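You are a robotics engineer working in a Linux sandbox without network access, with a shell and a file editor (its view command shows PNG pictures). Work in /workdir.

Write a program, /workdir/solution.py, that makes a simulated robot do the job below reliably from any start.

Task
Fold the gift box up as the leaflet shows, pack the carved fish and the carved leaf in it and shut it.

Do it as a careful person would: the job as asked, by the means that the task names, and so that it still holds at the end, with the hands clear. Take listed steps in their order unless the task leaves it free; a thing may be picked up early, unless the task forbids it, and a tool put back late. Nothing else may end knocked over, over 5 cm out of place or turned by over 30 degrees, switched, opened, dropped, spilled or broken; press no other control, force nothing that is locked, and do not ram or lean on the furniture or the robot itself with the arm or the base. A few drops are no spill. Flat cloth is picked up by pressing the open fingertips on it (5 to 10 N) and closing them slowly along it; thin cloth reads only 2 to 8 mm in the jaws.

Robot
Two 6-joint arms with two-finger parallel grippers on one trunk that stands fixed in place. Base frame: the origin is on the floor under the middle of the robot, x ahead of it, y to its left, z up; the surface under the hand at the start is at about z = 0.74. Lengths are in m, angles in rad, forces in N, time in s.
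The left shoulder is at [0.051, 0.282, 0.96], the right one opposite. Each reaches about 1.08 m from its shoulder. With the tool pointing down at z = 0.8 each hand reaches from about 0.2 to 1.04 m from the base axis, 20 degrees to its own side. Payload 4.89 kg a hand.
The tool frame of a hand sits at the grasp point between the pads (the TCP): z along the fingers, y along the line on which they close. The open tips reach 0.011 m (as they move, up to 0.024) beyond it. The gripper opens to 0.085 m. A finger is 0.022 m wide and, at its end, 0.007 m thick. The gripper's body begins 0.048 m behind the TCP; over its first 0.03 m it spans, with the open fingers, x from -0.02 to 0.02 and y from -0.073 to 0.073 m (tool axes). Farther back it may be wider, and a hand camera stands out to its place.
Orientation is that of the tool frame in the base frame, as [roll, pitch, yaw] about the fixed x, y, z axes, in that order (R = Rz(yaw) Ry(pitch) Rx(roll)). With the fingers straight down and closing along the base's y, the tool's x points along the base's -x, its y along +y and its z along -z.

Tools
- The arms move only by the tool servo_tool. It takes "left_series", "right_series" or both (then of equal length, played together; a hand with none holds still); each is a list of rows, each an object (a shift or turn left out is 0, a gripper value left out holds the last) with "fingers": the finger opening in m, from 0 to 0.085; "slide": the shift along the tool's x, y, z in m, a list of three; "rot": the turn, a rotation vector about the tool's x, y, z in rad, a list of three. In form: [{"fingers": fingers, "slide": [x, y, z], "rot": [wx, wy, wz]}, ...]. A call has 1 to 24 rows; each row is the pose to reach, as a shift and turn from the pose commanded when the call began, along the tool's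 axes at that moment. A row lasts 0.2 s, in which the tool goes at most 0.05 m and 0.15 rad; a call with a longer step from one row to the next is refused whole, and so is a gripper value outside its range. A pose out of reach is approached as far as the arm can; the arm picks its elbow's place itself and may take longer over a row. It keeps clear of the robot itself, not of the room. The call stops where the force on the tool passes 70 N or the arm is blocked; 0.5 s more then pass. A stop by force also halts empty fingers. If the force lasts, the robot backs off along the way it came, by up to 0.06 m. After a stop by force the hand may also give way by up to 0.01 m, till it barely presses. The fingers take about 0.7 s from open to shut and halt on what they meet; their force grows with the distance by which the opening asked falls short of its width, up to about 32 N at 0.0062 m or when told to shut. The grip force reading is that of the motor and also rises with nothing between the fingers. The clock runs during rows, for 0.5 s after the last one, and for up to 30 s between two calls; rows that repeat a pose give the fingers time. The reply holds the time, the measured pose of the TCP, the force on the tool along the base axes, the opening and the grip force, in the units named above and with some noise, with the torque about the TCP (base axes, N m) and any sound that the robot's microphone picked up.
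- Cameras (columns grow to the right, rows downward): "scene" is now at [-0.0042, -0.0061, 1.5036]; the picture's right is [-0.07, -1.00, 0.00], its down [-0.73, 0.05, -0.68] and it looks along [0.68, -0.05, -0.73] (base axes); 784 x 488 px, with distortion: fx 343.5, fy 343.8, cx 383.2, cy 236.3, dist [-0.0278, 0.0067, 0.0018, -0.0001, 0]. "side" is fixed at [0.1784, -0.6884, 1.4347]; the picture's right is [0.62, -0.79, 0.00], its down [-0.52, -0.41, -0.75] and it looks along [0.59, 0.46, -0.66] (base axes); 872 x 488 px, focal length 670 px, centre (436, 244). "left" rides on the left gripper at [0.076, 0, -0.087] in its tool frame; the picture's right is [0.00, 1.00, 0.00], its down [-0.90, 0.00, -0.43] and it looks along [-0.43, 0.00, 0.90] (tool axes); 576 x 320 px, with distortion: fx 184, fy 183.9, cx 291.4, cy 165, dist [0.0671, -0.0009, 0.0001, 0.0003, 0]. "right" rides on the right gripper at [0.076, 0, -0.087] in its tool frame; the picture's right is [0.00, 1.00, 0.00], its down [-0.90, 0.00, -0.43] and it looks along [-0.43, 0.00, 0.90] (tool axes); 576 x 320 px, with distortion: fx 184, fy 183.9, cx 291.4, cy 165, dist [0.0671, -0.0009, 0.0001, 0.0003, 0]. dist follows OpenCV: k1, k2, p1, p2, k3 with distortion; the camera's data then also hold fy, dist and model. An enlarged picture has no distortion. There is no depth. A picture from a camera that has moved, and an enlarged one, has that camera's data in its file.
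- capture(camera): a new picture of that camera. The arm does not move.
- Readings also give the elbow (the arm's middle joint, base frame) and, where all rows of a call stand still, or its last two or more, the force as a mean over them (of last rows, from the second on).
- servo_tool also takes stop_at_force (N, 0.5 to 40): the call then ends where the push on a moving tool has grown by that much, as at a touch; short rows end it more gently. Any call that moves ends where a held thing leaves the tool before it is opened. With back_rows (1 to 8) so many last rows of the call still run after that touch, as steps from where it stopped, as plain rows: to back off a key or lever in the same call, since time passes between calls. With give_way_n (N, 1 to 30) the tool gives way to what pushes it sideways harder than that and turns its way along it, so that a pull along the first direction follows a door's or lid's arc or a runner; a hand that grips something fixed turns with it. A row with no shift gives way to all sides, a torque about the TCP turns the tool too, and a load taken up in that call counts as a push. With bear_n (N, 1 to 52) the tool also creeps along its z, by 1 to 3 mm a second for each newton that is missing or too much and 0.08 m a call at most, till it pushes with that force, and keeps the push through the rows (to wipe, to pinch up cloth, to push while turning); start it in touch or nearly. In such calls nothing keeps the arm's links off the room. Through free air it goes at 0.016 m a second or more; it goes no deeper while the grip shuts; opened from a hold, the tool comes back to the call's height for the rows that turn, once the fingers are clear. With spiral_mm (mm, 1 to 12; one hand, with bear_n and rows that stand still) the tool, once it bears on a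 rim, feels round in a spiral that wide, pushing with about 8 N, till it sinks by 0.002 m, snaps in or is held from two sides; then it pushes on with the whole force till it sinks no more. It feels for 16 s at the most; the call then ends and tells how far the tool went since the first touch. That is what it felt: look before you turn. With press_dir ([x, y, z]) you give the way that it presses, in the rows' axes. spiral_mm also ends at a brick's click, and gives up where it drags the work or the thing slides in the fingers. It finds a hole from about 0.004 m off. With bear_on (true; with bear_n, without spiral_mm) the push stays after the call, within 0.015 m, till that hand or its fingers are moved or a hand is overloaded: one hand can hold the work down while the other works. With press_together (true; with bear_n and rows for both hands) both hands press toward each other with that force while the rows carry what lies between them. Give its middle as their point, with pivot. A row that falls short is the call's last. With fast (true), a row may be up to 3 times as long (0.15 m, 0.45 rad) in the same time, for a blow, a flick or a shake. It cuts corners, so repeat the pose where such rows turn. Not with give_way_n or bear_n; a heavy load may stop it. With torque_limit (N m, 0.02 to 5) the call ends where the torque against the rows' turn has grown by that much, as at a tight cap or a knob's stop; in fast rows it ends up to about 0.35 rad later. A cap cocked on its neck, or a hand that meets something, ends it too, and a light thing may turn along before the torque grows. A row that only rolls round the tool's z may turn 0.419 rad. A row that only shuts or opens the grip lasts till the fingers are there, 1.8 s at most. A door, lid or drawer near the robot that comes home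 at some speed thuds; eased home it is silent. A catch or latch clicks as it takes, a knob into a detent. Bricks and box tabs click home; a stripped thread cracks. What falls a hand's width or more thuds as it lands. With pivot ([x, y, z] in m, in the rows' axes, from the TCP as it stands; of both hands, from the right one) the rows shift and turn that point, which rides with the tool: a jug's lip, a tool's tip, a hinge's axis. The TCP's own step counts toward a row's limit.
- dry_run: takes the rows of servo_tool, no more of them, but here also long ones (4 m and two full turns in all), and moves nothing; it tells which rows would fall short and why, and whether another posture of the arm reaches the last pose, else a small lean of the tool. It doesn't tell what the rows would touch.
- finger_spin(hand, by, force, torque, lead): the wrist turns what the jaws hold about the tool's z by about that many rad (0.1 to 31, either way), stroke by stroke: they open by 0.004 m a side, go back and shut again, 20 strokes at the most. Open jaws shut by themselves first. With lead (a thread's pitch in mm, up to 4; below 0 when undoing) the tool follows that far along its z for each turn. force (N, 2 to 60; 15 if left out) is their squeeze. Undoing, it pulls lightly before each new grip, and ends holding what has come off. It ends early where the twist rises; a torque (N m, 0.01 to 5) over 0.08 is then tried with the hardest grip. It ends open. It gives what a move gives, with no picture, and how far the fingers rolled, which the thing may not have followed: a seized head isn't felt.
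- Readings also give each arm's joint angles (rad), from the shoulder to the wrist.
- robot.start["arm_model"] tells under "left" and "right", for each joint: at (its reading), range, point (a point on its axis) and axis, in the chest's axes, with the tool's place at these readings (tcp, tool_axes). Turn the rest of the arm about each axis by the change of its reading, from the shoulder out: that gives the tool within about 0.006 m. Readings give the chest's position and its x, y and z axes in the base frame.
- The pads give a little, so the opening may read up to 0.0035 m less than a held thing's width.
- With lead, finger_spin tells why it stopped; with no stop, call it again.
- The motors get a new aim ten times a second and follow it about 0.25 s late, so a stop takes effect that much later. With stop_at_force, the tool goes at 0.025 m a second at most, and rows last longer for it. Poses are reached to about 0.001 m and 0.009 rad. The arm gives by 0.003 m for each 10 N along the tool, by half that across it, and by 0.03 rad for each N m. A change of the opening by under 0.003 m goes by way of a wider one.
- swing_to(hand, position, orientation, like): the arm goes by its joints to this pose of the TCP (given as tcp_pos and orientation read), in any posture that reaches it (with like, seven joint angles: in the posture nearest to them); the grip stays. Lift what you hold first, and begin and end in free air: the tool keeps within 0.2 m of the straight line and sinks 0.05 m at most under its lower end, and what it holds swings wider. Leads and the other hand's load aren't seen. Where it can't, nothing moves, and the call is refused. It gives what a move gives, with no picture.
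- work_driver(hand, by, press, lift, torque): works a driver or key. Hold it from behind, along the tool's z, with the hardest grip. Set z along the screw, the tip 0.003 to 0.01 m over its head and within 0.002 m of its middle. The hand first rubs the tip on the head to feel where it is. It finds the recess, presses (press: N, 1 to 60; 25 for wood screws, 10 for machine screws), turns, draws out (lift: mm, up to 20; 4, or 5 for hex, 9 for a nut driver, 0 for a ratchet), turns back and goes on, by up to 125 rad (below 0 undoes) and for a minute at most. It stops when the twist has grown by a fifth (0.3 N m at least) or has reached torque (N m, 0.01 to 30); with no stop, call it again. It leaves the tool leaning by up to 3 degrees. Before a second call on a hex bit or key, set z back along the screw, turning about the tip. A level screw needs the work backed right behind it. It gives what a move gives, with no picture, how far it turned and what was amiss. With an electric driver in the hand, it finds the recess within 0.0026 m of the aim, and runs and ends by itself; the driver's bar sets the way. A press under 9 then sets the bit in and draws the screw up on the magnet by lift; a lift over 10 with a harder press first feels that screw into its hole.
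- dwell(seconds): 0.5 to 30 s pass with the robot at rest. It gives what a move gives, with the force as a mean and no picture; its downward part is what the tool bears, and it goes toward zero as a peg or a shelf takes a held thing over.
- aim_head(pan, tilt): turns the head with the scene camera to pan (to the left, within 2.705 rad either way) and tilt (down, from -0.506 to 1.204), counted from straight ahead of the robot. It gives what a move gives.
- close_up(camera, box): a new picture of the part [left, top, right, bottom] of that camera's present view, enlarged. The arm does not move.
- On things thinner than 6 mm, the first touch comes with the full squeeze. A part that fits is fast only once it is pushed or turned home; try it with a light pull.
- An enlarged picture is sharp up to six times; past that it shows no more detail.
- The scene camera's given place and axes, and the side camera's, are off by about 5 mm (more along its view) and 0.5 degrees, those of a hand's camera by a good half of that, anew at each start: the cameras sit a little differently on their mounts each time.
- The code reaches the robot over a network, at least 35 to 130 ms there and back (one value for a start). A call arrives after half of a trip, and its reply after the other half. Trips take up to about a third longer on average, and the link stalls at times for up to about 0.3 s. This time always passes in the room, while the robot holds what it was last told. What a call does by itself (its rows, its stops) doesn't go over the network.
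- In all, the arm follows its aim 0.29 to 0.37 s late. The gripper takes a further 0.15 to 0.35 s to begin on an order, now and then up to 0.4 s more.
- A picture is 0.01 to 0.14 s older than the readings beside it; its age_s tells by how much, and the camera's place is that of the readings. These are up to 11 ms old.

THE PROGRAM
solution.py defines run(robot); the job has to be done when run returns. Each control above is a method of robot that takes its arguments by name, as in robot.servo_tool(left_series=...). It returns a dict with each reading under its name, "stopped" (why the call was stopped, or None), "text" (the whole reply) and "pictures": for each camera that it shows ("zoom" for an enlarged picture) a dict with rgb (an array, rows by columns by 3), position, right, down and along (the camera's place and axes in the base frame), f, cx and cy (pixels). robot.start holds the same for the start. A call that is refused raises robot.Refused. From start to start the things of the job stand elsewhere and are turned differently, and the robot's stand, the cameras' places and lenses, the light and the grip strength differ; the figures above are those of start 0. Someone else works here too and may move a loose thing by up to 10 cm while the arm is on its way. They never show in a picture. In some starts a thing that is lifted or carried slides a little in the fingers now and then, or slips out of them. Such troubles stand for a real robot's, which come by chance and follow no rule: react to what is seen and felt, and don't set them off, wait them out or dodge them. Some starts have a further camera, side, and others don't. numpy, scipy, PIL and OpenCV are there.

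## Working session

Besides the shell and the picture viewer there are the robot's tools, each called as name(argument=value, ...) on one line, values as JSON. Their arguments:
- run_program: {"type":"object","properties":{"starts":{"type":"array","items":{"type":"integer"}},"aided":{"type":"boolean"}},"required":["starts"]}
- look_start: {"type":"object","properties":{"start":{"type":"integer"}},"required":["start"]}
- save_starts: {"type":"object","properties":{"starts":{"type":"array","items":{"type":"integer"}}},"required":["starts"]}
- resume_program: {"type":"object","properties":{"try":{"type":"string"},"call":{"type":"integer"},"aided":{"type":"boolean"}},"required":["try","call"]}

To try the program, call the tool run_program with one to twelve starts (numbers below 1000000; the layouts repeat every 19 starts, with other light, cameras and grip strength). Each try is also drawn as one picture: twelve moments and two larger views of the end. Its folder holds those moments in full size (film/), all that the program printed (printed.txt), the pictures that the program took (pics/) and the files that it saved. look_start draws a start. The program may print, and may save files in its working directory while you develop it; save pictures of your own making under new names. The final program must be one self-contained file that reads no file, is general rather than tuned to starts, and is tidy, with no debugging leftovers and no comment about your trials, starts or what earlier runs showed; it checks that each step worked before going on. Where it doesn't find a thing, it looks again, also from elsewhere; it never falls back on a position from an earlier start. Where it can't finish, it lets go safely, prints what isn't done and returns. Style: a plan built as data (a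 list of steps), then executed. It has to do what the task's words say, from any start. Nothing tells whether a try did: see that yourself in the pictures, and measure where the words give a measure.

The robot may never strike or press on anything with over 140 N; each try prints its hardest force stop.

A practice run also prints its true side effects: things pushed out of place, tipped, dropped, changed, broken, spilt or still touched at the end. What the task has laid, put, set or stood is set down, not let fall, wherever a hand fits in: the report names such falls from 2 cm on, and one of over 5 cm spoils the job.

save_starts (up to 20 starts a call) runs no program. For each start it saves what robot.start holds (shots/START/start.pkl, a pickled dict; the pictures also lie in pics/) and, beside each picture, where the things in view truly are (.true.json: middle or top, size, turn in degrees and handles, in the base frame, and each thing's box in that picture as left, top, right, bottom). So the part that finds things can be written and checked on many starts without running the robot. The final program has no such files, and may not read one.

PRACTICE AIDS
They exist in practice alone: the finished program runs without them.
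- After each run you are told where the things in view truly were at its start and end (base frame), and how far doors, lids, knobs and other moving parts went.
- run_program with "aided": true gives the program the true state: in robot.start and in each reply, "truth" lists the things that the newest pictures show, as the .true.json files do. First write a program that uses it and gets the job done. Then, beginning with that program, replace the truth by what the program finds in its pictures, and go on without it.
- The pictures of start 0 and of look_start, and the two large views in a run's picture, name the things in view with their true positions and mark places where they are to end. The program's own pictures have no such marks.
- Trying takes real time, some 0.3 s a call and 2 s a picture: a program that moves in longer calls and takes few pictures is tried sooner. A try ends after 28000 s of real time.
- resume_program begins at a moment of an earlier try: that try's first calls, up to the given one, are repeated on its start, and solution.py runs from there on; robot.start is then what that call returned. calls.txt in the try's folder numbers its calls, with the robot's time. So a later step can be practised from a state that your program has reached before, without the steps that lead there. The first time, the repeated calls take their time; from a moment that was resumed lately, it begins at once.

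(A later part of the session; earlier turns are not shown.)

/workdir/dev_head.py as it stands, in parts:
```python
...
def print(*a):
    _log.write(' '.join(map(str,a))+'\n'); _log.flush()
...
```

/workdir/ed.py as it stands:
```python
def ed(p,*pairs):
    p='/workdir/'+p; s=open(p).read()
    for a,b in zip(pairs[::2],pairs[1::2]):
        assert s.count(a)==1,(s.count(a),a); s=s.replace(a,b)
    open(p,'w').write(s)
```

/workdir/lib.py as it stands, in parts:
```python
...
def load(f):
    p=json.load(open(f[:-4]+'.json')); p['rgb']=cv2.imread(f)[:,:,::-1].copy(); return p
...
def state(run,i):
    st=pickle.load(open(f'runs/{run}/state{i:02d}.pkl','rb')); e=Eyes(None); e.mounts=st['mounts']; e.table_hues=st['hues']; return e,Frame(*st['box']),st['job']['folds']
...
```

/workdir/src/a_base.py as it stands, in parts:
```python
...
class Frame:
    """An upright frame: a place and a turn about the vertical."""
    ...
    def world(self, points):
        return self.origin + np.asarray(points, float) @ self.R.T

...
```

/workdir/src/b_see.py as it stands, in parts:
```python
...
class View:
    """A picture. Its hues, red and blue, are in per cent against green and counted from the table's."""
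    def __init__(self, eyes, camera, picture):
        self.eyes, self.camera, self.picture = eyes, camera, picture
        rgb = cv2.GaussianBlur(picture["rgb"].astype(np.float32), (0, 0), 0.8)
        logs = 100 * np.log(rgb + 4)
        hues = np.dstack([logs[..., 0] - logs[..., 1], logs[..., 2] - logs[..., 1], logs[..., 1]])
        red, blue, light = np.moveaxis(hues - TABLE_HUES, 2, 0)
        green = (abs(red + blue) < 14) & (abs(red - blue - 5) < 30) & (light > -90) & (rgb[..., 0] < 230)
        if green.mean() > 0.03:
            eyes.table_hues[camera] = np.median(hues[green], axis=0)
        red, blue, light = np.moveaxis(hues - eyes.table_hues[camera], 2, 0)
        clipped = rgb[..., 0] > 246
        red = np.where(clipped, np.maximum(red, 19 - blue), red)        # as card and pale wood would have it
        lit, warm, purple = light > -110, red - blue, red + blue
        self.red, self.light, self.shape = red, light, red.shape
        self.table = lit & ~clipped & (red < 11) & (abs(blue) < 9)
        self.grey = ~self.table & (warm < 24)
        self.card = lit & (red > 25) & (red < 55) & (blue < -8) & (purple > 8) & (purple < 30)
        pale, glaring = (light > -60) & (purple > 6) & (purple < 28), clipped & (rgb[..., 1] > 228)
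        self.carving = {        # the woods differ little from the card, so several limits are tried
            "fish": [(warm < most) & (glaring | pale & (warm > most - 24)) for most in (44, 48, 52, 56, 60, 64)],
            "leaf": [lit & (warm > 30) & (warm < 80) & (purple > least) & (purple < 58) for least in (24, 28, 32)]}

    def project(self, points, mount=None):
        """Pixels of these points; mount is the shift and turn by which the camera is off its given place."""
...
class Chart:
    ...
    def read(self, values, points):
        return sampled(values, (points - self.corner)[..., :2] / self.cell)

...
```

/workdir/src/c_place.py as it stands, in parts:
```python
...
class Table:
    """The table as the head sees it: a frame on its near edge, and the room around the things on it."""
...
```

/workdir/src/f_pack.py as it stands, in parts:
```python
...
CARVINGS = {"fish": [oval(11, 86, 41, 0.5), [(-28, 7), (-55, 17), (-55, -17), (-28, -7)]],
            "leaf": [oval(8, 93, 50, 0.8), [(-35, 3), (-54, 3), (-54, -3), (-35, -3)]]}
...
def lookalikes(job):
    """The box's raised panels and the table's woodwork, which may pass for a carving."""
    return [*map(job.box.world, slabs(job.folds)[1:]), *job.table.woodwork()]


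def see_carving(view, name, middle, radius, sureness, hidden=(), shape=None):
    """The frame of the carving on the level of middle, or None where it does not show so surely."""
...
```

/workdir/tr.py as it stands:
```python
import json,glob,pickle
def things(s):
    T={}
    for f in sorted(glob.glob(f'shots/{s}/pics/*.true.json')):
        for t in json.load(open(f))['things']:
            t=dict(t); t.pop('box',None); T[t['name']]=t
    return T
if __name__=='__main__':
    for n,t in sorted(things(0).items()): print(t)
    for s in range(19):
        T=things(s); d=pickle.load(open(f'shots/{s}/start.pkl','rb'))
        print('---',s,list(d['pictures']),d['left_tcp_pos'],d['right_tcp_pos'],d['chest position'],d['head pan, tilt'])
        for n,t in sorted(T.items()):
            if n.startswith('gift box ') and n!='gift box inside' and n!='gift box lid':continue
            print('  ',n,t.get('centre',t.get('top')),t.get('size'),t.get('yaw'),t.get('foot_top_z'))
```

```bash
cd /workdir && grep -n "== 18" -A16 runs/056_start3034/log.txt | cut -c1-260; echo; grep -n "== 18" -A7 runs/056_start3037/log.txt | cut -c1-260; echo; grep -n "== 13" -A22 runs/056_start3045/log.txt | cut -c1-200
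```

```text
114:[202 399s] == 18 tuck the wings in (737): fish[38.  6. 12.] leaf[-37.  -1.  12.] box[0.9 1.1 1. ] 0.2/0 LID53 FLAP57 LW86 RW86
115-[204 406s] backed: l tip[  0.4 -80.7 102.2] F[-0.4 -4.7 -0.8] g0.0 r tip[-1.5 38.1 63.9] F[1.6 3.5 7.7] g86.3 fish[37.  3. 12.] leaf[-38.  -5.  12.] box[ 1.3 -2.9  1. ] 0.2/0 BW90 LID54 FLAP56 LW87 RW87
116-[205 409s] tucked: l tip[  0.5 -58.5  55.9] F[ 0.2 -1.7  0.7] g0.0 r tip[-1.4 36.9 61.2] F[-0.3  1.9  1.5] g85.5 fish[37.  3. 12.] leaf[-38.  -5.  12.] box[ 1.3 -2.9  1. ] 0.2/0 BW90 LID57 FLAP103 LW87 RW87
117-[206 412s] 11: l tip[  0.6 -59.1  54.4] F[-0.1 -2.9 -2. ] g0.0 r tip[-0.9 31.6 53.5] F[-0.3  1.9  7. ] g85.9 fish[37.  3. 12.] leaf[-38.  -5.  12.] box[ 1.3 -2.9  1. ] 0.2/0 BW91 LID72 FLAP121 LW87 RW87
118-[208 416s] shut: l tip[   0.5 -108.4   99.4] F[ 0.1 -0.1 -0.1] g0.0 r tip[-1.2 28.8 55.6] F[ 2.3 -4.3 35.4] g84.2 fish[37.  3. 12.] leaf[-38.  -5.  12.] box[ 1.3 -2.9  1. ] 0.2/0 BW85 LID78 FLAP88 LW87 RW87
119-[209 417s] free: l tip[   0.8 -107.7   98.9] F[ 0.  -0.1  0.1] g0.0 r tip[ -0.2  39.3 116.1] F[-0.  -0.5  0.3] g85.0 fish[38.  3. 12.] leaf[-38.  -5.  12.] box[ 1.3 -2.9  1. ] 0.2/0 BW85 LID78 FLAP89 LW87 RW87
120-[211 421s] locate 795 790 [ 0.9 -4. ] d[ 0.9 -4. ] -0.0: fish[38.  3. 12.] leaf[-38.  -5.  12.] box[ 1.3 -2.9  1. ] 0.2/0 BW85 LID78 FLAP89 RW87
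121-[211 421s] check left wing 26884 1646: fish[37.  7. 12.] leaf[-39.  -1.  12.] box[0.4 1.1 1. ] 0.2/0 BW85 LID78 FLAP89 RW87
122-[212 421s] locate 805 805 [-0.1 -0. ] d[-0.1 -0. ] 0.0: fish[37.  7. 12.] leaf[-39.  -1.  12.] box[0.4 1.1 1. ] 0.2/0 BW85 LID78 FLAP89 RW87
123-[212 421s] check right wing 26727 976: fish[37.  7. 12.] leaf[-39.  -1.  12.] box[0.5 1.1 1. ] 0.2/0 BW85 LID78 FLAP89 RW87
124-[215 429s] ajar {0: 10936, 2: 10956, 4: 11021, 6: 11088, 9: 11198, 12: 11312}: fish[37.  7. 12.] leaf[-39.  -1.  12.] box[0.5 1.1 1. ] 0.2/0 BW85 LID78 FLAP89 RW87
125-FAILED tuck the flap in and shut the lid StepFailed('the lid stands ajar') check_shut(job, hand)
126-[215 429s] failed: l tip[-564.1 -112.3  250.7] F[-0.6  0.7  0. ] g85.0 r tip[268.7 -25.4 249.5] F[-0.5 -0.2 -0.7] g85.0 fish[37.  7. 12.] leaf[-39.  -1.  12.] box[0.5 1.1 1. ] 0.2/0 BW85 LID78 FLAP89 RW87
127-Could not tuck the flap in and shut the lid: the lid stands ajar.
128-[223 438s] lid [-1221, -1472, -933, 73, 26149, 26219, 26600, 26750, 26689]: fish[37.  7. 12.] leaf[-39.  -1.  12.] box[0.5 1.1 1. ] 0.2/0 BW85 LID78 FLAP89 RW87
129-[224 438s] locate 790 795 [ 0.1 -0. ] d[ 0.1 -0. ] -0.0: fish[37.  7. 12.] leaf[-39.  -1.  12.] box[0.5 1.1 1. ] 0.2/0 BW85 LID78 FLAP89 RW87
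130-[224 438s] == 15 bring the tray to its place (806): fish[37.  7. 12.] leaf[-39.  -1.  12.] box[0.4 1.2 1. ] 0.3/0 BW85 LID78 FLAP89 RW87

119:[203 414s] == 18 tuck the wings in (786): fish[37.  7. 12.] leaf[-39.   3.  12.] box[0.5 1.9 1. ] 0.6/0 LID62 FLAP58 LW87 RW87
120-[205 420s] backed: l tip[ -0.  -78.7 101.2] F[ 0.7 -0.2  0. ] g0.1 r tip[ 0.2 36.7 57.9] F[-0.8  0.6 -0.1] g85.1 fish[37.  7. 12.] leaf[-39.   3.  12.] box[0.5 1.9 1. ] 0.6/0 BW91 LID62 FLAP58 LW87 RW87
121-[206 424s] tucked: l tip[  0.8 -59.2  54.1] F[-0.  -1.6  0.2] g0.1 r tip[-0.1 37.2 58. ] F[ 0.1  1.6 -0.2] g85.1 fish[38. 11. 12.] leaf[-40.   7.  12.] box[1.5 6.  1. ] -0.4/0 BW90 LID64 FLAP101 LW87 RW87
122-[207 426s] 11: l tip[  0.8 -59.8  53.5] F[ 0.5 -3.8 -0. ] g0.1 r tip[ 0.3 32.6 52.6] F[-1.   2.7  4.6] g86.3 fish[38. 12. 12.] leaf[-40.   7.  12.] box[1.5 6.  1. ] -0.4/0 BW90 LID75 FLAP102 LW87 RW87
123-   >> 208 ['stopped in row 3 (right hand): the held thing left the tool; the commanded pose is now the measured one']
124-[210 431s] shut: l tip[  -3.6 -107.6   95.4] F[-0.2 -0.3 -0.1] g0.1 r tip[-0.2 29.9 41.8] F[-1.6  0.3  3.2] g85.3 fish[38.  8. 12.] leaf[-39.   4.  12.] box[1.5 2.  1. ] -0.4/0 BW90 LID90 FLAP90 LW88 RW88
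125-[211 433s] free: l tip[  -3.6 -107.5   95.4] F[0.2 0.1 0.2] g0.1 r tip[  1.7  41.5 113.9] F[ 0.5 -0.2  0.6] g85.3 fish[38.  8. 12.] leaf[-39.   4.  12.] box[1.5 2.  1. ] -0.4/0 BW90 LID90 FLAP90 LW88 RW88
126-[213 437s] locate 1135 1140 [0.7 0.7] d[0.7 0.7] -0.2: fish[38.  8. 12.] leaf[-39.   4.  12.] box[1.5 2.  1. ] -0.4/0 BW90 LID90 FLAP90 RW88

84:[157 314s] == 13 pack the fish (531): fish[38.  2. 12.] leaf[-229.  215.   18.] box[1.  0.6 1. ] 0.6/0 BW35 FLAP59 LW44 RW43
85-[159 319s] locate 705 705 [0.1 0.1] d[0.1 0.1] -0.0: fish[38.  2. 12.] leaf[-229.  215.   18.] box[1.  0.6 1. ] 0.6/0 RW43
86-     see leaf 0.77 [824.5 114.7 759. ] 18 
87-     see leaf 0.94 [842.9 122.7 759. ] -150 
88-[162 324s] packed? [-259.3  168.8   19. ] [-196.1  263.8   19. ]: fish[38.  2. 12.] leaf[-229.  215.   18.] box[0.9 0.5 1. ] 0.6/0 BW35 FLAP59 LW44 RW43
89-[162 324s] room [73, 74, 55, 94, 102]: fish[38.  2. 12.] leaf[-229.  215.   18.] box[0.9 0.5 1. ] 0.6/0 BW35 FLAP59 LW44 RW43
90-   >> 164 ["stopped in row 8 (left hand): the force on the tool changed by as much as was asked; the commanded pose now lies on the row's line, as far along as the tool got"]
91-[166 332s] gripped Grip(along=8, width=50, play=8): l tip[-224.9  208.8   25.3] F[ 0.1 -0.1 -0.1] g0.1 fish[38.  2. 12.] leaf[-275.  191.   18.] box[0.9 0.5 1. ] 0.6/0 BW35 FLAP59 LW44 RW43
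92-FAILED pack the leaf StepFailed('the leaf is not in the jaws') pick(job, hand, name, frame, grip)
93-[168 335s] failed: l tip[-234.1  185.7  116.8] F[ 0.7 -0.2 -0.3] g62.0 r tip[ 317.3 -150.9  250.2] F[ 0.2  0.6 -0.7] g84.9 fish[38.  2. 12.] leaf[-275.  191.   18.] box[0.9 0.5 1. ] 0.6/0 BW35 FLAP
94-Could not pack the leaf: the leaf is not in the jaws.
95-[176 345s] locate 720 720 [0.1 0.1] d[0.1 0.1] 0.0: fish[38.  2. 12.] leaf[-275.  191.   18.] box[0.9 0.5 1. ] 0.6/0 RW43
96-     see leaf 0.81 [822. 170. 759.] -168 
97-     see leaf 0.94 [819.2 168.8 759. ] -168 
98-[179 350s] packed? [-299.   138.6   19. ] [-247.6  245.1   19. ]: fish[38.  2. 12.] leaf[-275.  192.   18.] box[0.8 0.4 1. ] 0.6/0 BW35 FLAP59 LW44
99-[179 350s] room [59, 59, 39, 64, 74]: fish[38.  2. 12.] leaf[-275.  192.   18.] box[0.8 0.4 1. ] 0.6/0 BW35 FLAP59 LW44
100-   >> 182 ["stopped in row 7 (left hand): the force on the tool changed by as much as was asked; the commanded pose now lies on the row's line, as far along as the tool got"]
101-[184 360s] gripped Grip(along=8, width=50, play=8): l tip[-273.3  183.8   11.5] F[-0.1 -0.1  1.2] g50.0 fish[38.  2. 12.] leaf[-275.  192.   18.] box[0.8 0.4 1. ] 0.6/0 BW35 FLAP59 LW44
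102-[186 363s] locate 710 705 [-0.2 -0.1] d[-0.2 -0.1] -0.0: fish[38.  2. 12.] leaf[-31.   7.  76.] box[0.8 0.4 1. ] 0.6/0 BW35 LW44
103-     see leaf 0.72 [631.9 -72.2 816.4] 150 
104-[187 363s] carried [-5.2 -2.5  0. ]: l tip[-35.4  -0.5  69.4] F[ 0.6  0.  -0.5] g50.0 fish[38.  2. 12.] leaf[-31.   7.  76.] box[1.1 0.6 1. ] 0.6/0 BW35 LW44
105-   >> 190 ["stopped in row 9 (left hand): the force on the tool changed by as much as was asked; the commanded pose now lies on the row's line, as far along as the tool got"]
106-[190 371s] down: l tip[-41.4  -2.    5.4] F[0.4 0.3 1.1] g50.0 fish[38.  2. 12.] leaf[-37.   5.  12.] box[1.1 0.6 1. ] 0.6/0 BW35 LW44
```

```bash
cd /workdir && for d in runs/04[4-9]_* runs/050_* runs/056_*; do [ -f $d/log.txt ] && grep -q "\] 11:" $d/log.txt && echo $(basename $d) $(grep -m1 "\] 24:" $d/log.txt | grep -o "LID[0-9]*") $(grep -m1 "== 18" $d/log.txt | grep -o "LID[0-9]*") $(grep -m1 "\] backed:" $d/log.txt | grep -o "box\[[^]]*\]") $(grep -m1 "\] 11:" $d/log.txt | grep -o "r tip\[[^]]*\] F\[[^]]*\]\|box\[[^]]*\]\|LID[0-9]*\|FLAP[0-9]*") $(grep -m1 "\] shut:" $d/log.txt | grep -o "r tip\[[^]]*\] F\[[^]]*\]\|LID[0-9]*" | sed 's/r tip\[[^]]*\]//'); done | tail -45
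```

```text
050_start1008 LID63 LID63 box[1.6 1.6 1. ] r tip[ 0.3 32.7 51.9] F[-1.3 4.3 4.8] box[1.5 5.6 1. ] LID75 FLAP104 F[0.3 0.8 2.8] LID90
050_start1019 LID63 LID63 box[0.4 0.9 1. ] r tip[ 0.3 33.2 52.1] F[0.3 4.2 3.3] box[-0.7 6.9 1. ] LID75 FLAP98 F[0.6 0.9 2.4] LID89
050_start59 LID64 LID64 box[0.8 2.3 1. ] r tip[ 0.4 31.9 52.1] F[-1.2 3.3 4.1] box[1.8 5.3 1. ] LID76 FLAP103 F[-0. 1.2 2.8] LID89
050_start60 LID64 LID63 box[0.6 1.8 1. ] r tip[ 0.9 32.2 51.5] F[0.4 2.2 5.3] box[0.6 5.8 1. ] LID76 FLAP102 F[0.2 0.3 3.4] LID89
050_start61 LID64 LID64 box[-0.3 2.2 1. ] r tip[-0.4 32.9 52.7] F[-1.3 2.8 4.4] box[-0.3 6.2 1. ] LID75 FLAP102 F[-0.1 0.4 3.1] LID90
050_start63 LID61 LID62 box[0.6 1.4 1. ] r tip[ 0.2 32.4 52.3] F[-0.8 2. 4.2] box[-0.6 5.4 1. ] LID75 FLAP100 F[0.2 0.7 3. ] LID89
050_start68 LID64 LID64 box[ 1.1 -0. 1. ] r tip[-0.3 32.6 52.1] F[0.3 2.9 4.5] box[0.9 6. 1. ] LID76 FLAP101 F[0.5 0.4 3.2] LID90
050_start70 LID62 LID62 box[0.6 1.4 1. ] r tip[-0.3 32.3 51.9] F[0.4 2.7 5.6] box[0.2 5.4 1. ] LID75 FLAP104 F[0. 1.2 3.3] LID89
056_start2014 LID64 LID64 box[-0. 2.2 1. ] r tip[-0.4 32.6 51.1] F[0.3 3.6 4.3] box[-1.1 6.2 1. ] LID76 FLAP100 F[0.7 0.8 2.9] LID89
056_start3004 LID64 LID63 box[-0.3 1.9 1. ] r tip[-0.3 31.8 52.3] F[-0.1 3. 4. ] box[-0.3 4.9 1. ] LID75 FLAP103 F[0.6 0.7 3. ] LID89
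056_start3009 LID62 LID61 box[0.9 2.9 1. ] r tip[-0.8 32.3 51.4] F[0.3 2.9 6.2] box[0.9 5.9 1. ] LID76 FLAP104 F[0.1 1.1 2.8] LID89
056_start3020 LID63 LID63 box[-0. 1.6 1. ] r tip[ 0.6 31.9 51.9] F[-0.5 4.1 3.5] box[1. 5.6 1. ] LID75 FLAP103 F[1.3 0.8 2.7] LID90
056_start3028 LID63 LID62 box[0.8 1.3 1. ] r tip[-0.5 32.7 52.7] F[0.6 2. 5.5] box[-0.3 6.3 1. ] LID75 FLAP106 F[-0.1 0.7 2.9] LID89
056_start3031 LID64 LID64 box[-0.4 1.7 1. ] r tip[ 0.3 32.2 51.4] F[-0.6 3.1 4.1] box[-0.4 4.7 1. ] LID76 FLAP101 F[-0.2 0.5 3.8] LID89
056_start3034 LID63 LID53 box[ 1.3 -2.9 1. ] r tip[-0.9 31.6 53.5] F[-0.3 1.9 7. ] box[ 1.3 -2.9 1. ] LID72 FLAP121 F[ 2.3 -4.3 35.4] LID78
056_start3037 LID63 LID62 box[0.5 1.9 1. ] r tip[ 0.3 32.6 52.6] F[-1. 2.7 4.6] box[1.5 6. 1. ] LID75 FLAP102 F[-1.6 0.3 3.2] LID90
056_start3045 LID63 LID62 box[1.4 0.6 1. ] r tip[-0.1 32.1 52.1] F[1.3 2.5 4.1] box[1.3 5.6 1. ] LID75 FLAP103 F[0.2 0.8 3.3] LID90
```

```bash
cd /workdir && grep -n "== 15" -A16 runs/056_start3034/log.txt | head -18| cut -c1-250 | sed 's/fish\[[^]]*\] leaf\[[^]]*\]//'; echo; for d in runs/050_* runs/056_*; do grep -m1 "\] 24:" $d/log.txt | sed 's/fish\[[^]]*\] leaf\[[^]]*\]//' | cut -c10-220; done; grep -n "" runs/056_start3034/calls.txt | sed -n 197,204p | cut -c1-250
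```

```text
100:[187 364s] == 15 bring the tray to its place (667):  box[1.  1.3 1. ] -0.2/0 BW36 FLAP56 RW44
101-[189 371s] rim: l tip[ 35.1 -54.2  49.3] F[-1.6 -1.5 12.6] g0.0  box[1.  1.3 1. ] -0.2/0 BW36 RW44
102-[189 371s] == 16 hold the tray (677):  box[1.  1.3 1. ] -0.2/0 BW36 RW44
103-[191 379s] 56: r tip[ 49.5   2.8 143.8] F[0.  1.1 0. ] g58.6  box[1.  1.3 4. ] -0.2/2 BW91 LID32 FLAP56 RW44
104-[192 382s] over: r tip[ 50.4 -11.6 156.4] F[-0.2  0.5  0.5] g58.6  box[0.9 2.3 2. ] -0.2/0 BW91 LID31 FLAP56 RW44
105-[193 384s] on top: r tip[ 54.4 -12.4 150.1] F[ 1.3 -1.3  3.4] g58.6  box[0.9 2.3 1. ] -0.2/0 BW83 LID39 FLAP59 RW48
106-[193 384s] == 17 lower the lid (702):  box[0.9 2.3 1. ] -0.2/0 BW83 LID39 FLAP59 RW48
107-[194 388s] both: l tip[-78.6   1.4 138.6] F[-0.5 -0.8  1.8] g58.6 r tip[ 78.9   2.1 138.2] F[-0.1  0.1  0.3] g58.6  box[0.9 2.3 1. ] -0.2/0 LID39 FLAP59 LW45 RW48
108-[195 391s] squeezed: l tip[-55.3  -0.7 134.9] F[-6.5 -0.   1.8] g59.4 r tip[ 55.4  -0.9 134.5] F[ 6.1 -0.1  0.1] g59.4  box[-0.4  5.2  2. ] -0.2/0 LID38 FLAP58 LW98 RW94
109-   >> 196 ['stopped in row 4 (right hand): the held thing left the tool; the commanded pose is now the measured one']
110-[197 394s] 42: l tip[-53.5 -19.9 116.4] F[-6.3  0.1  1.1] g59.2 r tip[ 54.1 -20.5 116.1] F[ 6.3 -0.6  2. ] g59.2  box[-0.7  8.2  1. ] -0.2/0 LID45 FLAP57 LW105 RW100
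111-[198 396s] 24: l tip[-53.3 -37.7  84.2] F[-5.6  0.1  0.1] g59.2 r tip[ 53.6 -37.9  84. ] F[5.9 0.2 1.8] g59.2  box[-0.6  7.2  1. ] -0.2/0 LID63 FLAP57 LW106 RW100
112-[201 399s] lid [-5974, -6561, -5455, -3199, 24025, 23897, 23621, 23460, 23463]:  box[0.4 7.3 1. ] -0.2/0 LID53 FLAP57 LW86 RW86
113-[202 399s] locate 750 750 [-0.5  6.2] d[-0.5  6.2] -0.4:  box[0.4 7.3 1. ] -0.2/0 LID53 FLAP57 LW86 RW86
114-[202 399s] == 18 tuck the wings in (737):  box[0.9 1.1 1. ] 0.2/0 LID53 FLAP57 LW86 RW86
115-[204 406s] backed: l tip[  0.4 -80.7 102.2] F[-0.4 -4.7 -0.8] g0.0 r tip[-1.5 38.1 63.9] F[1.6 3.5 7.7] g86.3  box[ 1.3 -2.9  1. ] 0.2/0 BW90 LID54 FLAP56 LW87 RW87
116-[205 409s] tucked: l tip[  0.5 -58.5  55.9] F[ 0.2 -1.7  0.7] g0.0 r tip[-1.4 36.9 61.2] F[-0.3  1.9  1.5] g85.5  box[ 1.3 -2.9  1. ] 0.2/0 BW90 LID57 FLAP103 LW87 RW87
--

] 24: l tip[-55.5 -37.1  83.8] F[-4.8  0.2 -0.1] g59.1 r tip[ 55.3 -36.5  83.4] F[ 4.  -0.3  1.4] g59.1  box[-0.3  8.2  2. ] 0.2/0 LID63 FLAP59 LW98 RW94
] 24: l tip[-53.8 -37.8  82.9] F[-5.2  0.3  0.9] g58.9 r tip[ 54.3 -37.2  83.4] F[5.6 0.4 0.7] g58.6  box[-0.6  8.7  1. ] -0.4/0 LID63 FLAP56 LW104 RW97
] 24: l tip[-54.4 -39.5  82.4] F[-5.5 -0.1 -0. ] g59.1 r tip[ 54.7 -37.6  83. ] F[5.6 0.2 1.4] g59.1  box[-0.1  6.6  1. ] 0.8/0 LID64 FLAP58 LW99 RW100
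] 24: l tip[-54.8 -38.   82.5] F[-5.  -0.2  0.6] g58.7 r tip[ 54.7 -37.8  83.7] F[ 4.8 -0.7  1.1] g59.4  box[-0.9  9.6  1. ] -0.7/0 LID64 FLAP58 LW102 RW95
] 24: l tip[-54.1 -38.2  83.6] F[-6.3  0.  -0.1] g59.3 r tip[ 54.8 -37.3  84. ] F[ 6.3 -0.3  2.3] g59.5  box[-0.6  8.5  1. ] -0.1/0 LID64 FLAP58 LW103 RW97
] 24: l tip[-55.3 -36.4  84.2] F[-5.2 -0.4  1.5] g58.7 r tip[ 54.4 -37.2  84.8] F[5.3 0.2 0.1] g59.1  box[0.1 8.6 1. ] -1.9/0 LID61 FLAP57 LW99 RW95
] 24: l tip[-54.2 -37.8  82.2] F[-6.   0.3 -0.2] g58.9 r tip[ 54.6 -37.9  83.8] F[ 5.5 -0.1  1.9] g58.6  box[-1.3  8.4  1. ] -0.0/0 LID64 FLAP56 LW106 RW95
] 24: l tip[-54.6 -39.   83.1] F[-4.1  0.1 -0.5] g58.3 r tip[ 54.2 -38.   84.5] F[ 3.8 -0.   2.1] g59.0  box[-1.3  9.3  2. ] -0.9/0 LID62 FLAP61 LW104 RW94
] 24: l tip[-54.9 -38.7  82.4] F[-4.9 -0.4 -0. ] g58.3 r tip[ 54.4 -37.8  83.3] F[5.1 0.5 1.9] g58.5  box[-1.3  8.9  1. ] -0.6/0 LID64 FLAP59 LW104 RW95
] 24: l tip[-55.2 -38.3  83.9] F[-5.6  0.   0.8] g58.7 r tip[ 54.1 -38.5  84.1] F[6.  0.3 1.1] g58.7  box[-1.2  7.3  1. ] -0.4/0 LID64 FLAP57 LW103 RW96
] 24: l tip[-53.7 -37.4  83.4] F[-4.2 -0.4 -0.2] g59.3 r tip[ 53.7 -36.9  83.8] F[ 3.9 -0.1  2.4] g59.2  box[-2.2  9.5  2. ] 0.0/0 LID62 FLAP57 LW106 RW95
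] 24: l tip[-54.  -38.5  82.5] F[-4.9 -0.4  0.9] g58.6 r tip[ 54.3 -38.1  83.8] F[5.5 0.1 0.6] g58.7  box[-0.9  8.1  1. ] 0.0/0 LID63 FLAP57 LW104 RW97
] 24: l tip[-54.6 -37.5  82.5] F[-4.8 -0.1 -0.4] g59.7 r tip[ 53.6 -37.   84.2] F[ 4.8 -0.2  1.9] g59.2  box[-1.5  8.4  2. ] -1.0/0 LID63 FLAP58 LW105 RW95
] 24: l tip[-55.1 -38.9  82.4] F[-5.5  0.7  1.7] g59.8 r tip[ 54.5 -38.4  82.8] F[ 5.3 -0.3 -0.2] g59.3  box[-1.   7.3  1. ] -0.7/0 LID64 FLAP56 LW100 RW96
] 24: l tip[-53.3 -37.7  84.2] F[-5.6  0.1  0.1] g59.2 r tip[ 53.6 -37.9  84. ] F[5.9 0.2 1.8] g59.2  box[-0.6  7.2  1. ] -0.2/0 LID63 FLAP57 LW106 RW100
] 24: l tip[-53.4 -37.5  84. ] F[-5.4  0.2 -0.7] g58.1 r tip[ 53.9 -37.8  84.7] F[ 5.5 -0.7  3.1] g58.9  box[-1.3  9.3  2. ] -1.1/0 LID63 FLAP58 LW106 RW97
] 24: l tip[-54.2 -39.3  83.7] F[-5.3  0.   0.5] g58.9 r tip[ 54.6 -38.6  83.8] F[ 4.9 -0.   1.3] g59.0  box[-0.1  7.5  1. ] -0.3/0 LID63 FLAP60 LW102 RW96
197:197 393.7 s servo_tool
198:198 396.1 s servo_tool
199:199 397.5 s servo_tool
200:200 399.3 s servo_tool
201:201 399.4 s close_up
202:202 399.6 s close_up
203:203 401.9 s servo_tool
204:204 405.7 s servo_tool
```

```bash
cd /workdir && for s in 3009 3020 3037; do grep "== 12" -A16 runs/056_start$s/log.txt | grep "see\|== 12" | cut -c1-110; ls runs/056_start$s/pics | grep png | tr '\n' ' ' | cut -c330-900; echo; done; cat lib.py | head -30
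```

```text
[139 267s] == 12 fold the lid's wings in (484): fish[-303.   66.   18.] leaf[-297.  -18.   18.] box[1.  2.5 1.
     see fish 0.75 [578.5 277.8 759. ] 88 
     see fish 0.48 [581.3 275.4 759. ] 92 
     see fish 0.51 [585.3 263.  769. ] 80 edge
     see fish 0.55 [518.9 -71.4 759. ] -142 
     see fish 0.57 [516.1  13.8 759. ] -176 
     see fish 0.52 [519.7 -98.2 769. ] 0 edge
     see fish 0.54 [494.5  -2.6 759. ] -82 
     see fish 0.58 [524.9  29.4 759. ] 4 
     see fish 0.49 [522.5 -85.4 769. ] 0 edge
     see fish 0.59 [523.3  19.9 759. ] -10 
     see fish 0.56 [510.1 -80.5 759. ] -76 
     see fish 0.48 [474.1 -42.1 769. ] 90 edge
     see fish 0.90 [580.4 276.7 759. ] 92 
     see fish 0.92 [581.6 277.1 759. ] 94 
png 126_zoom.png 169_zoom.png 172_zoom.png 173_zoom.png 175_left.png 177_left.png 180_left.png 182_left.png 184_left.png 186_left.png 189_left.png 196_zoom.png 197_left.png 205_left.png 207_zoom.png 208_zoom.png 210_left.png 218_zoom.png 219_left.png 227_left.png 229_zoom.png 230_zoom.png 246_zoom.png 248_zoom.png 257_zoom.png 258_zoom.png 261_left.png 263_zoom.png 264_scene.png 

[137 274s] == 12 fold the lid's wings in (472): fish[-307.    9.   18.] leaf[-287.   91.   18.] box[0.2 1.9 1.
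     see fish 0.53 [648.5 -54.4 759. ] 92 
     see fish 0.58 [ 774.9 -144.   759. ] -28 
     see fish 0.50 [625.3 -92.8 769. ] 0 edge
     see fish 0.57 [602.1 -55.6 759. ] 76 
     see fish 0.55 [736.9 -26.4 759. ] 172 
     see fish 0.48 [578.1 -48.8 769. ] 92 edge
     see fish 0.58 [623.3  14.8 759. ] 32 
     see fish 0.63 [ 784.1 -150.8  759. ] -32 
     see fish 0.49 [663.3 -46.  769. ] 88 edge
     see fish 0.60 [623.2 -82.5 759. ] 20 
     see fish 0.62 [619.2 -78.9 759. ] -180 
     see fish 0.53 [623.6 -72.1 769. ] 178 edge
     see fish 0.91 [628.1 276.3 759. ] -104 
     see fish 0.91 [626.9 277.5 759. ] -106 
png 125_zoom.png 167_zoom.png 169_zoom.png 170_zoom.png 173_left.png 175_left.png 177_left.png 180_left.png 182_left.png 184_left.png 186_left.png 194_zoom.png 195_left.png 203_left.png 205_zoom.png 206_zoom.png 208_left.png 216_zoom.png 217_left.png 225_left.png 227_zoom.png 228_zoom.png 242_zoom.png 243_zoom.png 254_zoom.png 255_zoom.png 258_left.png 260_zoom.png 261_scene.png 

[140 289s] == 12 fold the lid's wings in (534): fish[-237.   82.   18.] leaf[-321.   87.   18.] box[0.7 1.3 1.
     see fish 0.52 [ 649.9 -182.2  759. ] 94 
     see fish 0.60 [ 619.1 -243.4  759. ] 6 
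     see fish 0.54 [ 583.1 -177.4  769. ] 90 edge
     see fish 0.57 [ 602.7 -183.4  759. ] 80 
     see fish 0.49 [ 757.5 -149.   759. ] -18 
     see fish 0.54 [ 628.3 -223.4  769. ] -2 edge
     see fish 0.54 [ 626.3 -108.2  759. ] 154 
     see fish 0.83 [705.1  83.  759. ] -2 
     see fish 0.95 [702.7  79.  759. ] -4 
     see fish 0.72 [ 611.3 -189.1  817.2] -30 
png 126_zoom.png 172_zoom.png 175_zoom.png 176_zoom.png 178_left.png 180_left.png 183_left.png 185_left.png 193_zoom.png 194_left.png 201_left.png 204_zoom.png 205_zoom.png 207_left.png 215_zoom.png 216_left.png 223_left.png 225_zoom.png 226_zoom.png 241_zoom.png 242_zoom.png 253_zoom.png 254_zoom.png 256_left.png 258_zoom.png 259_scene.png 

import glob,pickle,json,time
true_box=note=lambda *a,**k:0
exec(''.join(open(f).read() for f in sorted(glob.glob('src/*.py'))))
from tr import things
np.set_printoptions(precision=1,suppress=True,linewidth=200)
def load(f):
    p=json.load(open(f[:-4]+'.json')); p['rgb']=cv2.imread(f)[:,:,::-1].copy(); return p
def start(s): return pickle.load(open(f'shots/{s}/start.pkl','rb'))
def tbox(s):
    t=things(s)['gift box']; return Frame((1000*t['centre'][0],1000*t['centre'][1],740),t['yaw'])
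def draw(view,box,folds,k=2):
    im=cv2.resize(view.picture['rgb'][:,:,::-1],None,fx=k,fy=k,interpolation=cv2.INTER_CUBIC)
    P,N=view.outline(box,folds)
    for u in view.project(box.world(P)): cv2.circle(im,tuple(np.round(16*((u+.5)*k-.5)).astype(int).tolist()),16,(0,0,255),-1,cv2.LINE_AA,4)
    for u in view.edges(box,folds,3)[2]: cv2.circle(im,tuple(np.round(16*((u+.5)*k-.5)).astype(int).tolist()),12,(255,0,0),-1,cv2.LINE_AA,4)
    return im
def state(run,i):
    st=pickle.load(open(f'runs/{run}/state{i:02d}.pkl','rb')); e=Eyes(None); e.mounts=st['mounts']; e.table_hues=st['hues']; return e,Frame(*st['box']),st['job']['folds']
def pics(run,kind='zoom'): return sorted(glob.glob(f'runs/{run}/pics/*_{kind}.png'))
```

```bash
cd /workdir && cat > t17.py <<'E'
from lib import *
rows=[]
for run,f,xy in [('056_start3009','175_left',(581,277)),('056_start3009','189_left',(581,277)),('056_start3020','170_zoom',(627,278)),('056_start3037','176_zoom',(701,79))]:
    e,box,folds=state(run,13); cam='left' if 'left' in f else 'scene'; before=e.table_hues[cam].copy()
    v=View(e,cam,load(f'runs/{run}/pics/{f}.png')); u=v.project(np.array([*xy,769.])).astype(int)
    rgb=v.picture['rgb'][u[1]-6:u[1]+7,u[0]-6:u[0]+7].reshape(-1,3).astype(float); m=np.median(rgb,0); l=100*np.log(m+4); h=np.array([l[0]-l[1],l[2]-l[1],l[1]])-e.table_hues[cam]
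    print(run,f,before,e.table_hues[cam],'fish rgb',m,'warm',round(h[0]-h[1],1),'purple',round(h[0]+h[1],1),'light',round(h[2]))
    im=v.picture['rgb'][:,:,::-1]; ms=v.carving['fish']; k=np.dstack([ms[0],ms[2],ms[5]]).astype(np.uint8)*255
    rows.append(cv2.resize(np.hstack([im,k]),(1200,340)))
cv2.imwrite('pics/t17.png',np.vstack(rows))
E
python3 t17.py
```

```text
056_start3009 175_left [-18.9 -12.2 504. ] [-19.2 -12.6 490.1] fish rgb [243. 238. 209.] warm 21.4 purple 21.1 light 59
056_start3009 189_left [-18.9 -12.2 504. ] [-19.1 -12.6 500.9] fish rgb [255. 255. 232.] warm 15.8 purple 22.4 light 55
056_start3020 170_zoom [-16.8 -13.6 487.6] [-16.5 -13.  488. ] fish rgb [225. 229. 227.] warm 2.7 purple 26.9 light 57
056_start3037 176_zoom [-20.7 -10.  493.2] [-19.1  -9.1 502.8] fish rgb [236. 237. 220.] warm 16.9 purple 20.5 light 46
```

View /workdir/pics/t17.png

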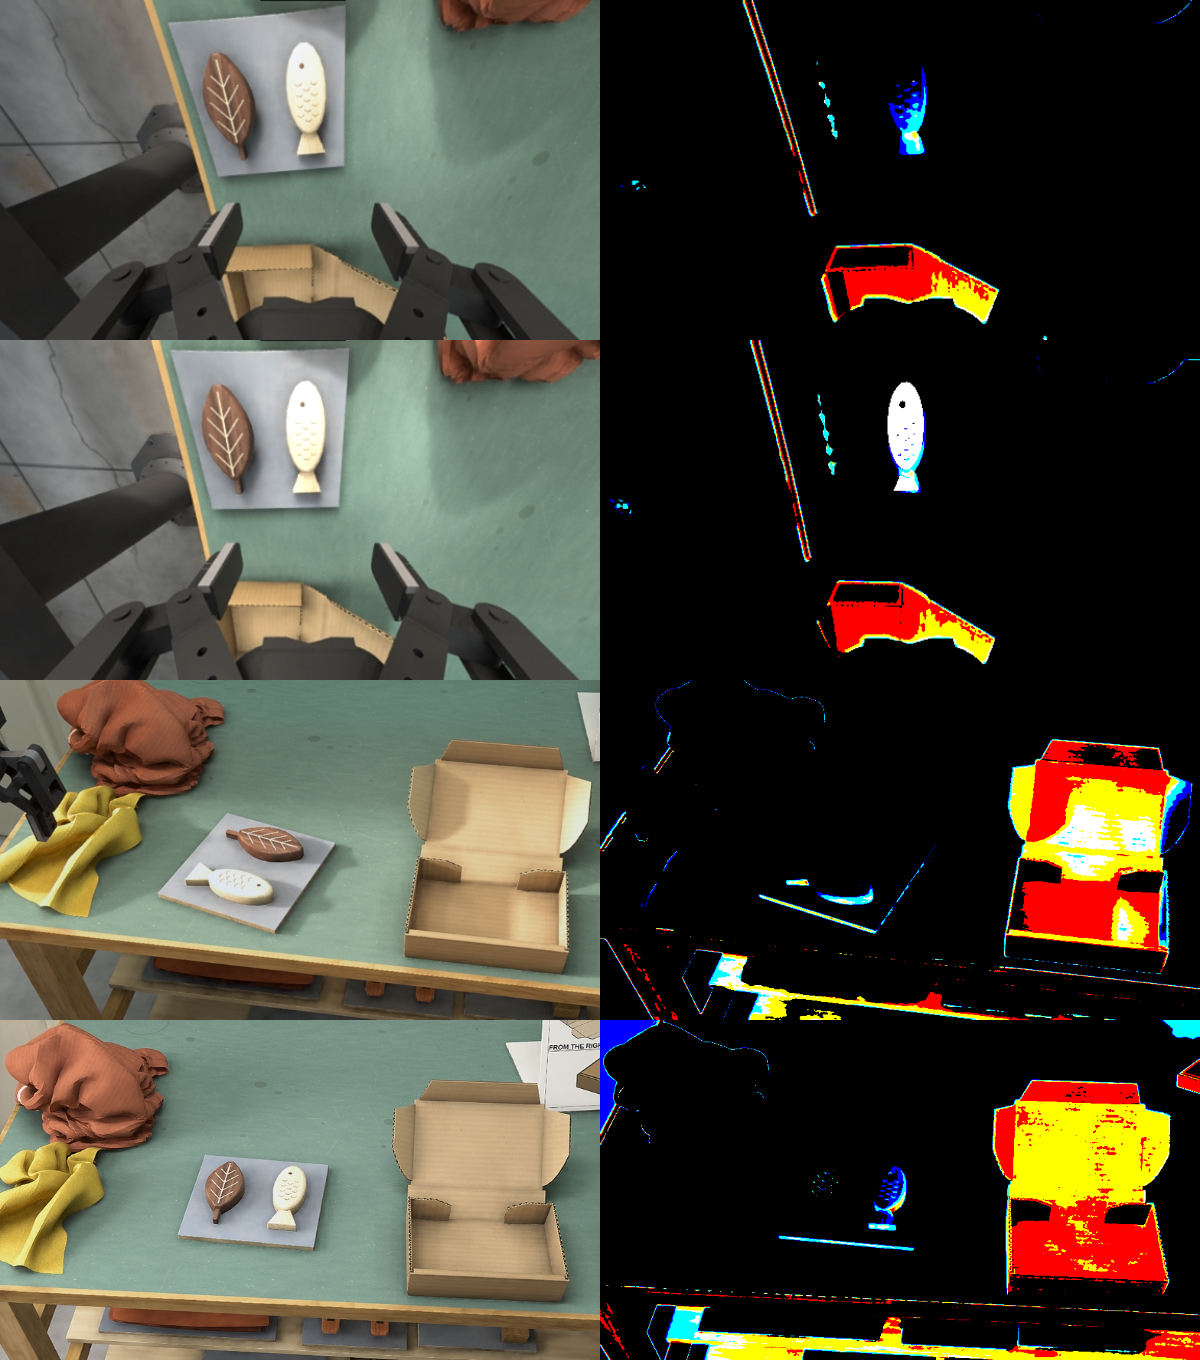

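```bash
cd /workdir && cat > t18.py <<'E'
"""true / false scores of see_carving on the packing pictures of dev runs"""
from lib import *
import sys,re,os
from multiprocessing import Pool
from types import SimpleNamespace as NS
def one(d):
    run=os.path.basename(d)
    try: e,box,folds=state(run,13); st=pickle.load(open(d+'/state13.pkl','rb')); e2,box2,_=state(run,15)
    except Exception: return ''
    t=Table.__new__(Table); t.frame=Frame(*st['table']); job=NS(box=box,folds=folds,table=t)
    log=open(d+'/log.txt').read(); T={n:np.array([box.world(np.array(m.split(),float)) for m in set(re.findall(n+r'\[([^\]]*)\]',log))]) for n in CARVINGS}
    F=sorted(glob.glob(d+'/pics/*.png')); L=[i for i,f in enumerate(F) if f.endswith('left.png') and int(os.path.basename(f)[:3])>150][:-1]
    o=run[4:]+' head'
    v=View(e,'scene',load(F[L[0]-1]))
    def fmt(n,*a):
        S=[]; g=see_carving.__globals__; g['note']=lambda j,t:S.append(t); f=see_carving(v,n,*a); ok=np.linalg.norm((T[n]-f.origin)[:,:2],axis=1).min()<20
        return f" {n[0].upper() if ok else n[0]}{S[0].split()[2][2:]}"
    for n in CARVINGS: o+=fmt(n,box.world((-215,230,19)),350,-1,lookalikes(job))
    o+=' |'
    for i in L:
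        v=View(e,'left',load(F[i])); p=1000*np.array(v.picture['position'])
        if p[2]<960: continue
        o+=fmt('fish',np.array([p[0],p[1],759]),200,-1)+'/'+fmt('fish',np.array([p[0],p[1],759]),200,-1,lookalikes(job))[1:]
    return o
if __name__=='__main__':
    with Pool(8) as p:
        for o in p.map(one,sorted(sum((glob.glob(f'runs/{r}_*') for r in sys.argv[1:]),[]))): print(o)
E
nproc; time python3 t18.py 050 056
python3 - <<'E'
from ed import ed
ed('src/b_see.py','clipped = rgb[..., 0] > 246','clipped = (rgb[..., 0] > 246) | (red + light > 64)',
'''        pale, glaring = (light > -60) & (purple > 6) & (purple < 28), clipped & (rgb[..., 1] > 228)
''','''        pale = (light > -60) & (purple > 6) & (purple < 28)
        glaring = ~self.table & ((rgb[..., 1] > 228) | (light > 38))
''')
E
python3 t18.py 050 056
```

```text
2
start1008 head F80 L89 | F93/F93 F91/F91 F91/F91 f48/f48 f50/f50 F91/F91 f02/f02 f23/f23 F91/F91 f49/f49 f51/f51 F92/F92 f64/f02 f45/f02 f25/f25 F90/F90 f49/f49 f50/f50 F92/F92 f58/f02 f43/f02 f50/f50 F90/F90 f49/f49 f51/f51 F92/F92 f45/f02 f24/f24 F91/F91 f50/f57 F90/F90
start1019 head F69 L79 | F94/F94 F93/F93 f07/f02 F91/F91
start59 head F73 L72 | F95/F95 F93/F93 f07/f09 F92/F92
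start60 head F78 L89 | F94/F94 F93/F93 f55/f02 F86/F86
start61 head F76 L76 | F93/F93 F92/F92 f02/f02 F90/F90
start63 head F86 L91 | F95/F95 F92/F92 f02/f02 f48/f02 F93/F93
start68 head F85 L88 | F94/F94 F93/F93 f50/f43 F90/F90
start70 head F84 L79 | F94/F94 F92/F92 f25/f10 F94/F94
start2014 head F81 L86 | F93/F93 F92/F92 f58/f02 F90/F90
start3004 head F79 L74 | F95/F95 F91/F91 f40/f02 F94/F94
start3009 head F74 L85 | F48/F48 f56/f59 f58/f57 f55/F50 f49/F57 F90/F90 F92/F92 F93/F93 f02/f02 F88/F88
start3020 head f53 L71 | f59/F62 f55/F59 f56/f55 F61/F60 F61/F63 F91/F91 F91/F91 F90/F91 f07/f17 F88/F88
start3028 head F71 L80 | F94/F94 F94/F94 f08/f02 F90/F90
start3031 head F81 L89 | F94/F94 F94/F94 f45/f67 F91/F91
start3034 head F80 L72 | F94/F94 F92/F92 f15/f08 F93/F93
start3037 head f52 L89 | f60/f59 f51/f55 F83/F83 F95/F95 F94/F93 f02/f02 F92/F92
start3045 head F76 L76 | F90/F90 F92/F92 f36/f02 f02/f02 F84/F84
start1008 head F80 L89 | F93/F93 F91/F91 F91/F91 f48/f48 f50/f50 F91/F91 f02/f02 f23/f23 F91/F91 f49/f49 f51/f51 F92/F92 f64/f02 f45/f02 f25/f25 F90/F90 f49/f49 f50/f50 F92/F92 f58/f02 f43/f02 f50/f50 F90/F90 f49/f49 f51/f51 F92/F92 f45/f02 f24/f24 F91/F91 f50/f57 F90/F90
start1019 head F72 L79 | F94/F94 F93/F93 f07/f02 F91/F91
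start59 head F73 L72 | F95/F95 F93/F93 f07/f09 F92/F92
start60 head F76 L89 | F94/F94 F93/F93 f55/f02 F86/F86
start61 head F77 L76 | F93/F93 F92/F92 f02/f02 F90/F90
start63 head F83 L91 | F95/F95 F92/F92 f02/f02 f48/f02 F93/F93
start68 head F87 L88 | F94/F94 F93/F93 f50/f43 F90/F90
start70 head F80 L79 | F94/F94 F92/F92 f25/f10 F94/F94
start2014 head F82 L86 | F94/F94 F92/F92 f58/f02 F89/F89
start3004 head F78 L74 | F95/F95 F91/F91 f40/f02 F94/F94
start3009 head F71 L85 | F94/F94 f56/f59 f58/f57 f54/F50 f49/F57 F93/F93 F94/F94 F93/F93 f29/f29 F88/F88
start3020 head f54 L71 | f60/F63 f55/F59 f56/f55 F61/F60 F61/F63 F91/F91 F92/F92 F90/F91 f40/f09 F88/F88
start3028 head F71 L80 | F94/F94 F94/F94 f08/f02 F90/F90
start3031 head F80 L89 | F94/F94 F94/F94 f45/f67 F91/F91
start3034 head F78 L72 | F94/F94 F92/F92 f15/f08 F93/F93
start3037 head F82 L89 | f60/f59 f51/f55 F79/F79 F96/F96 F94/F93 f02/f02 F92/F92
start3045 head F77 L76 | F94/F94 F92/F92 f67/f67 f48/f48 F88/F88
real	1m56.147s
user	3m27.254s
sys	0m0.811s
```

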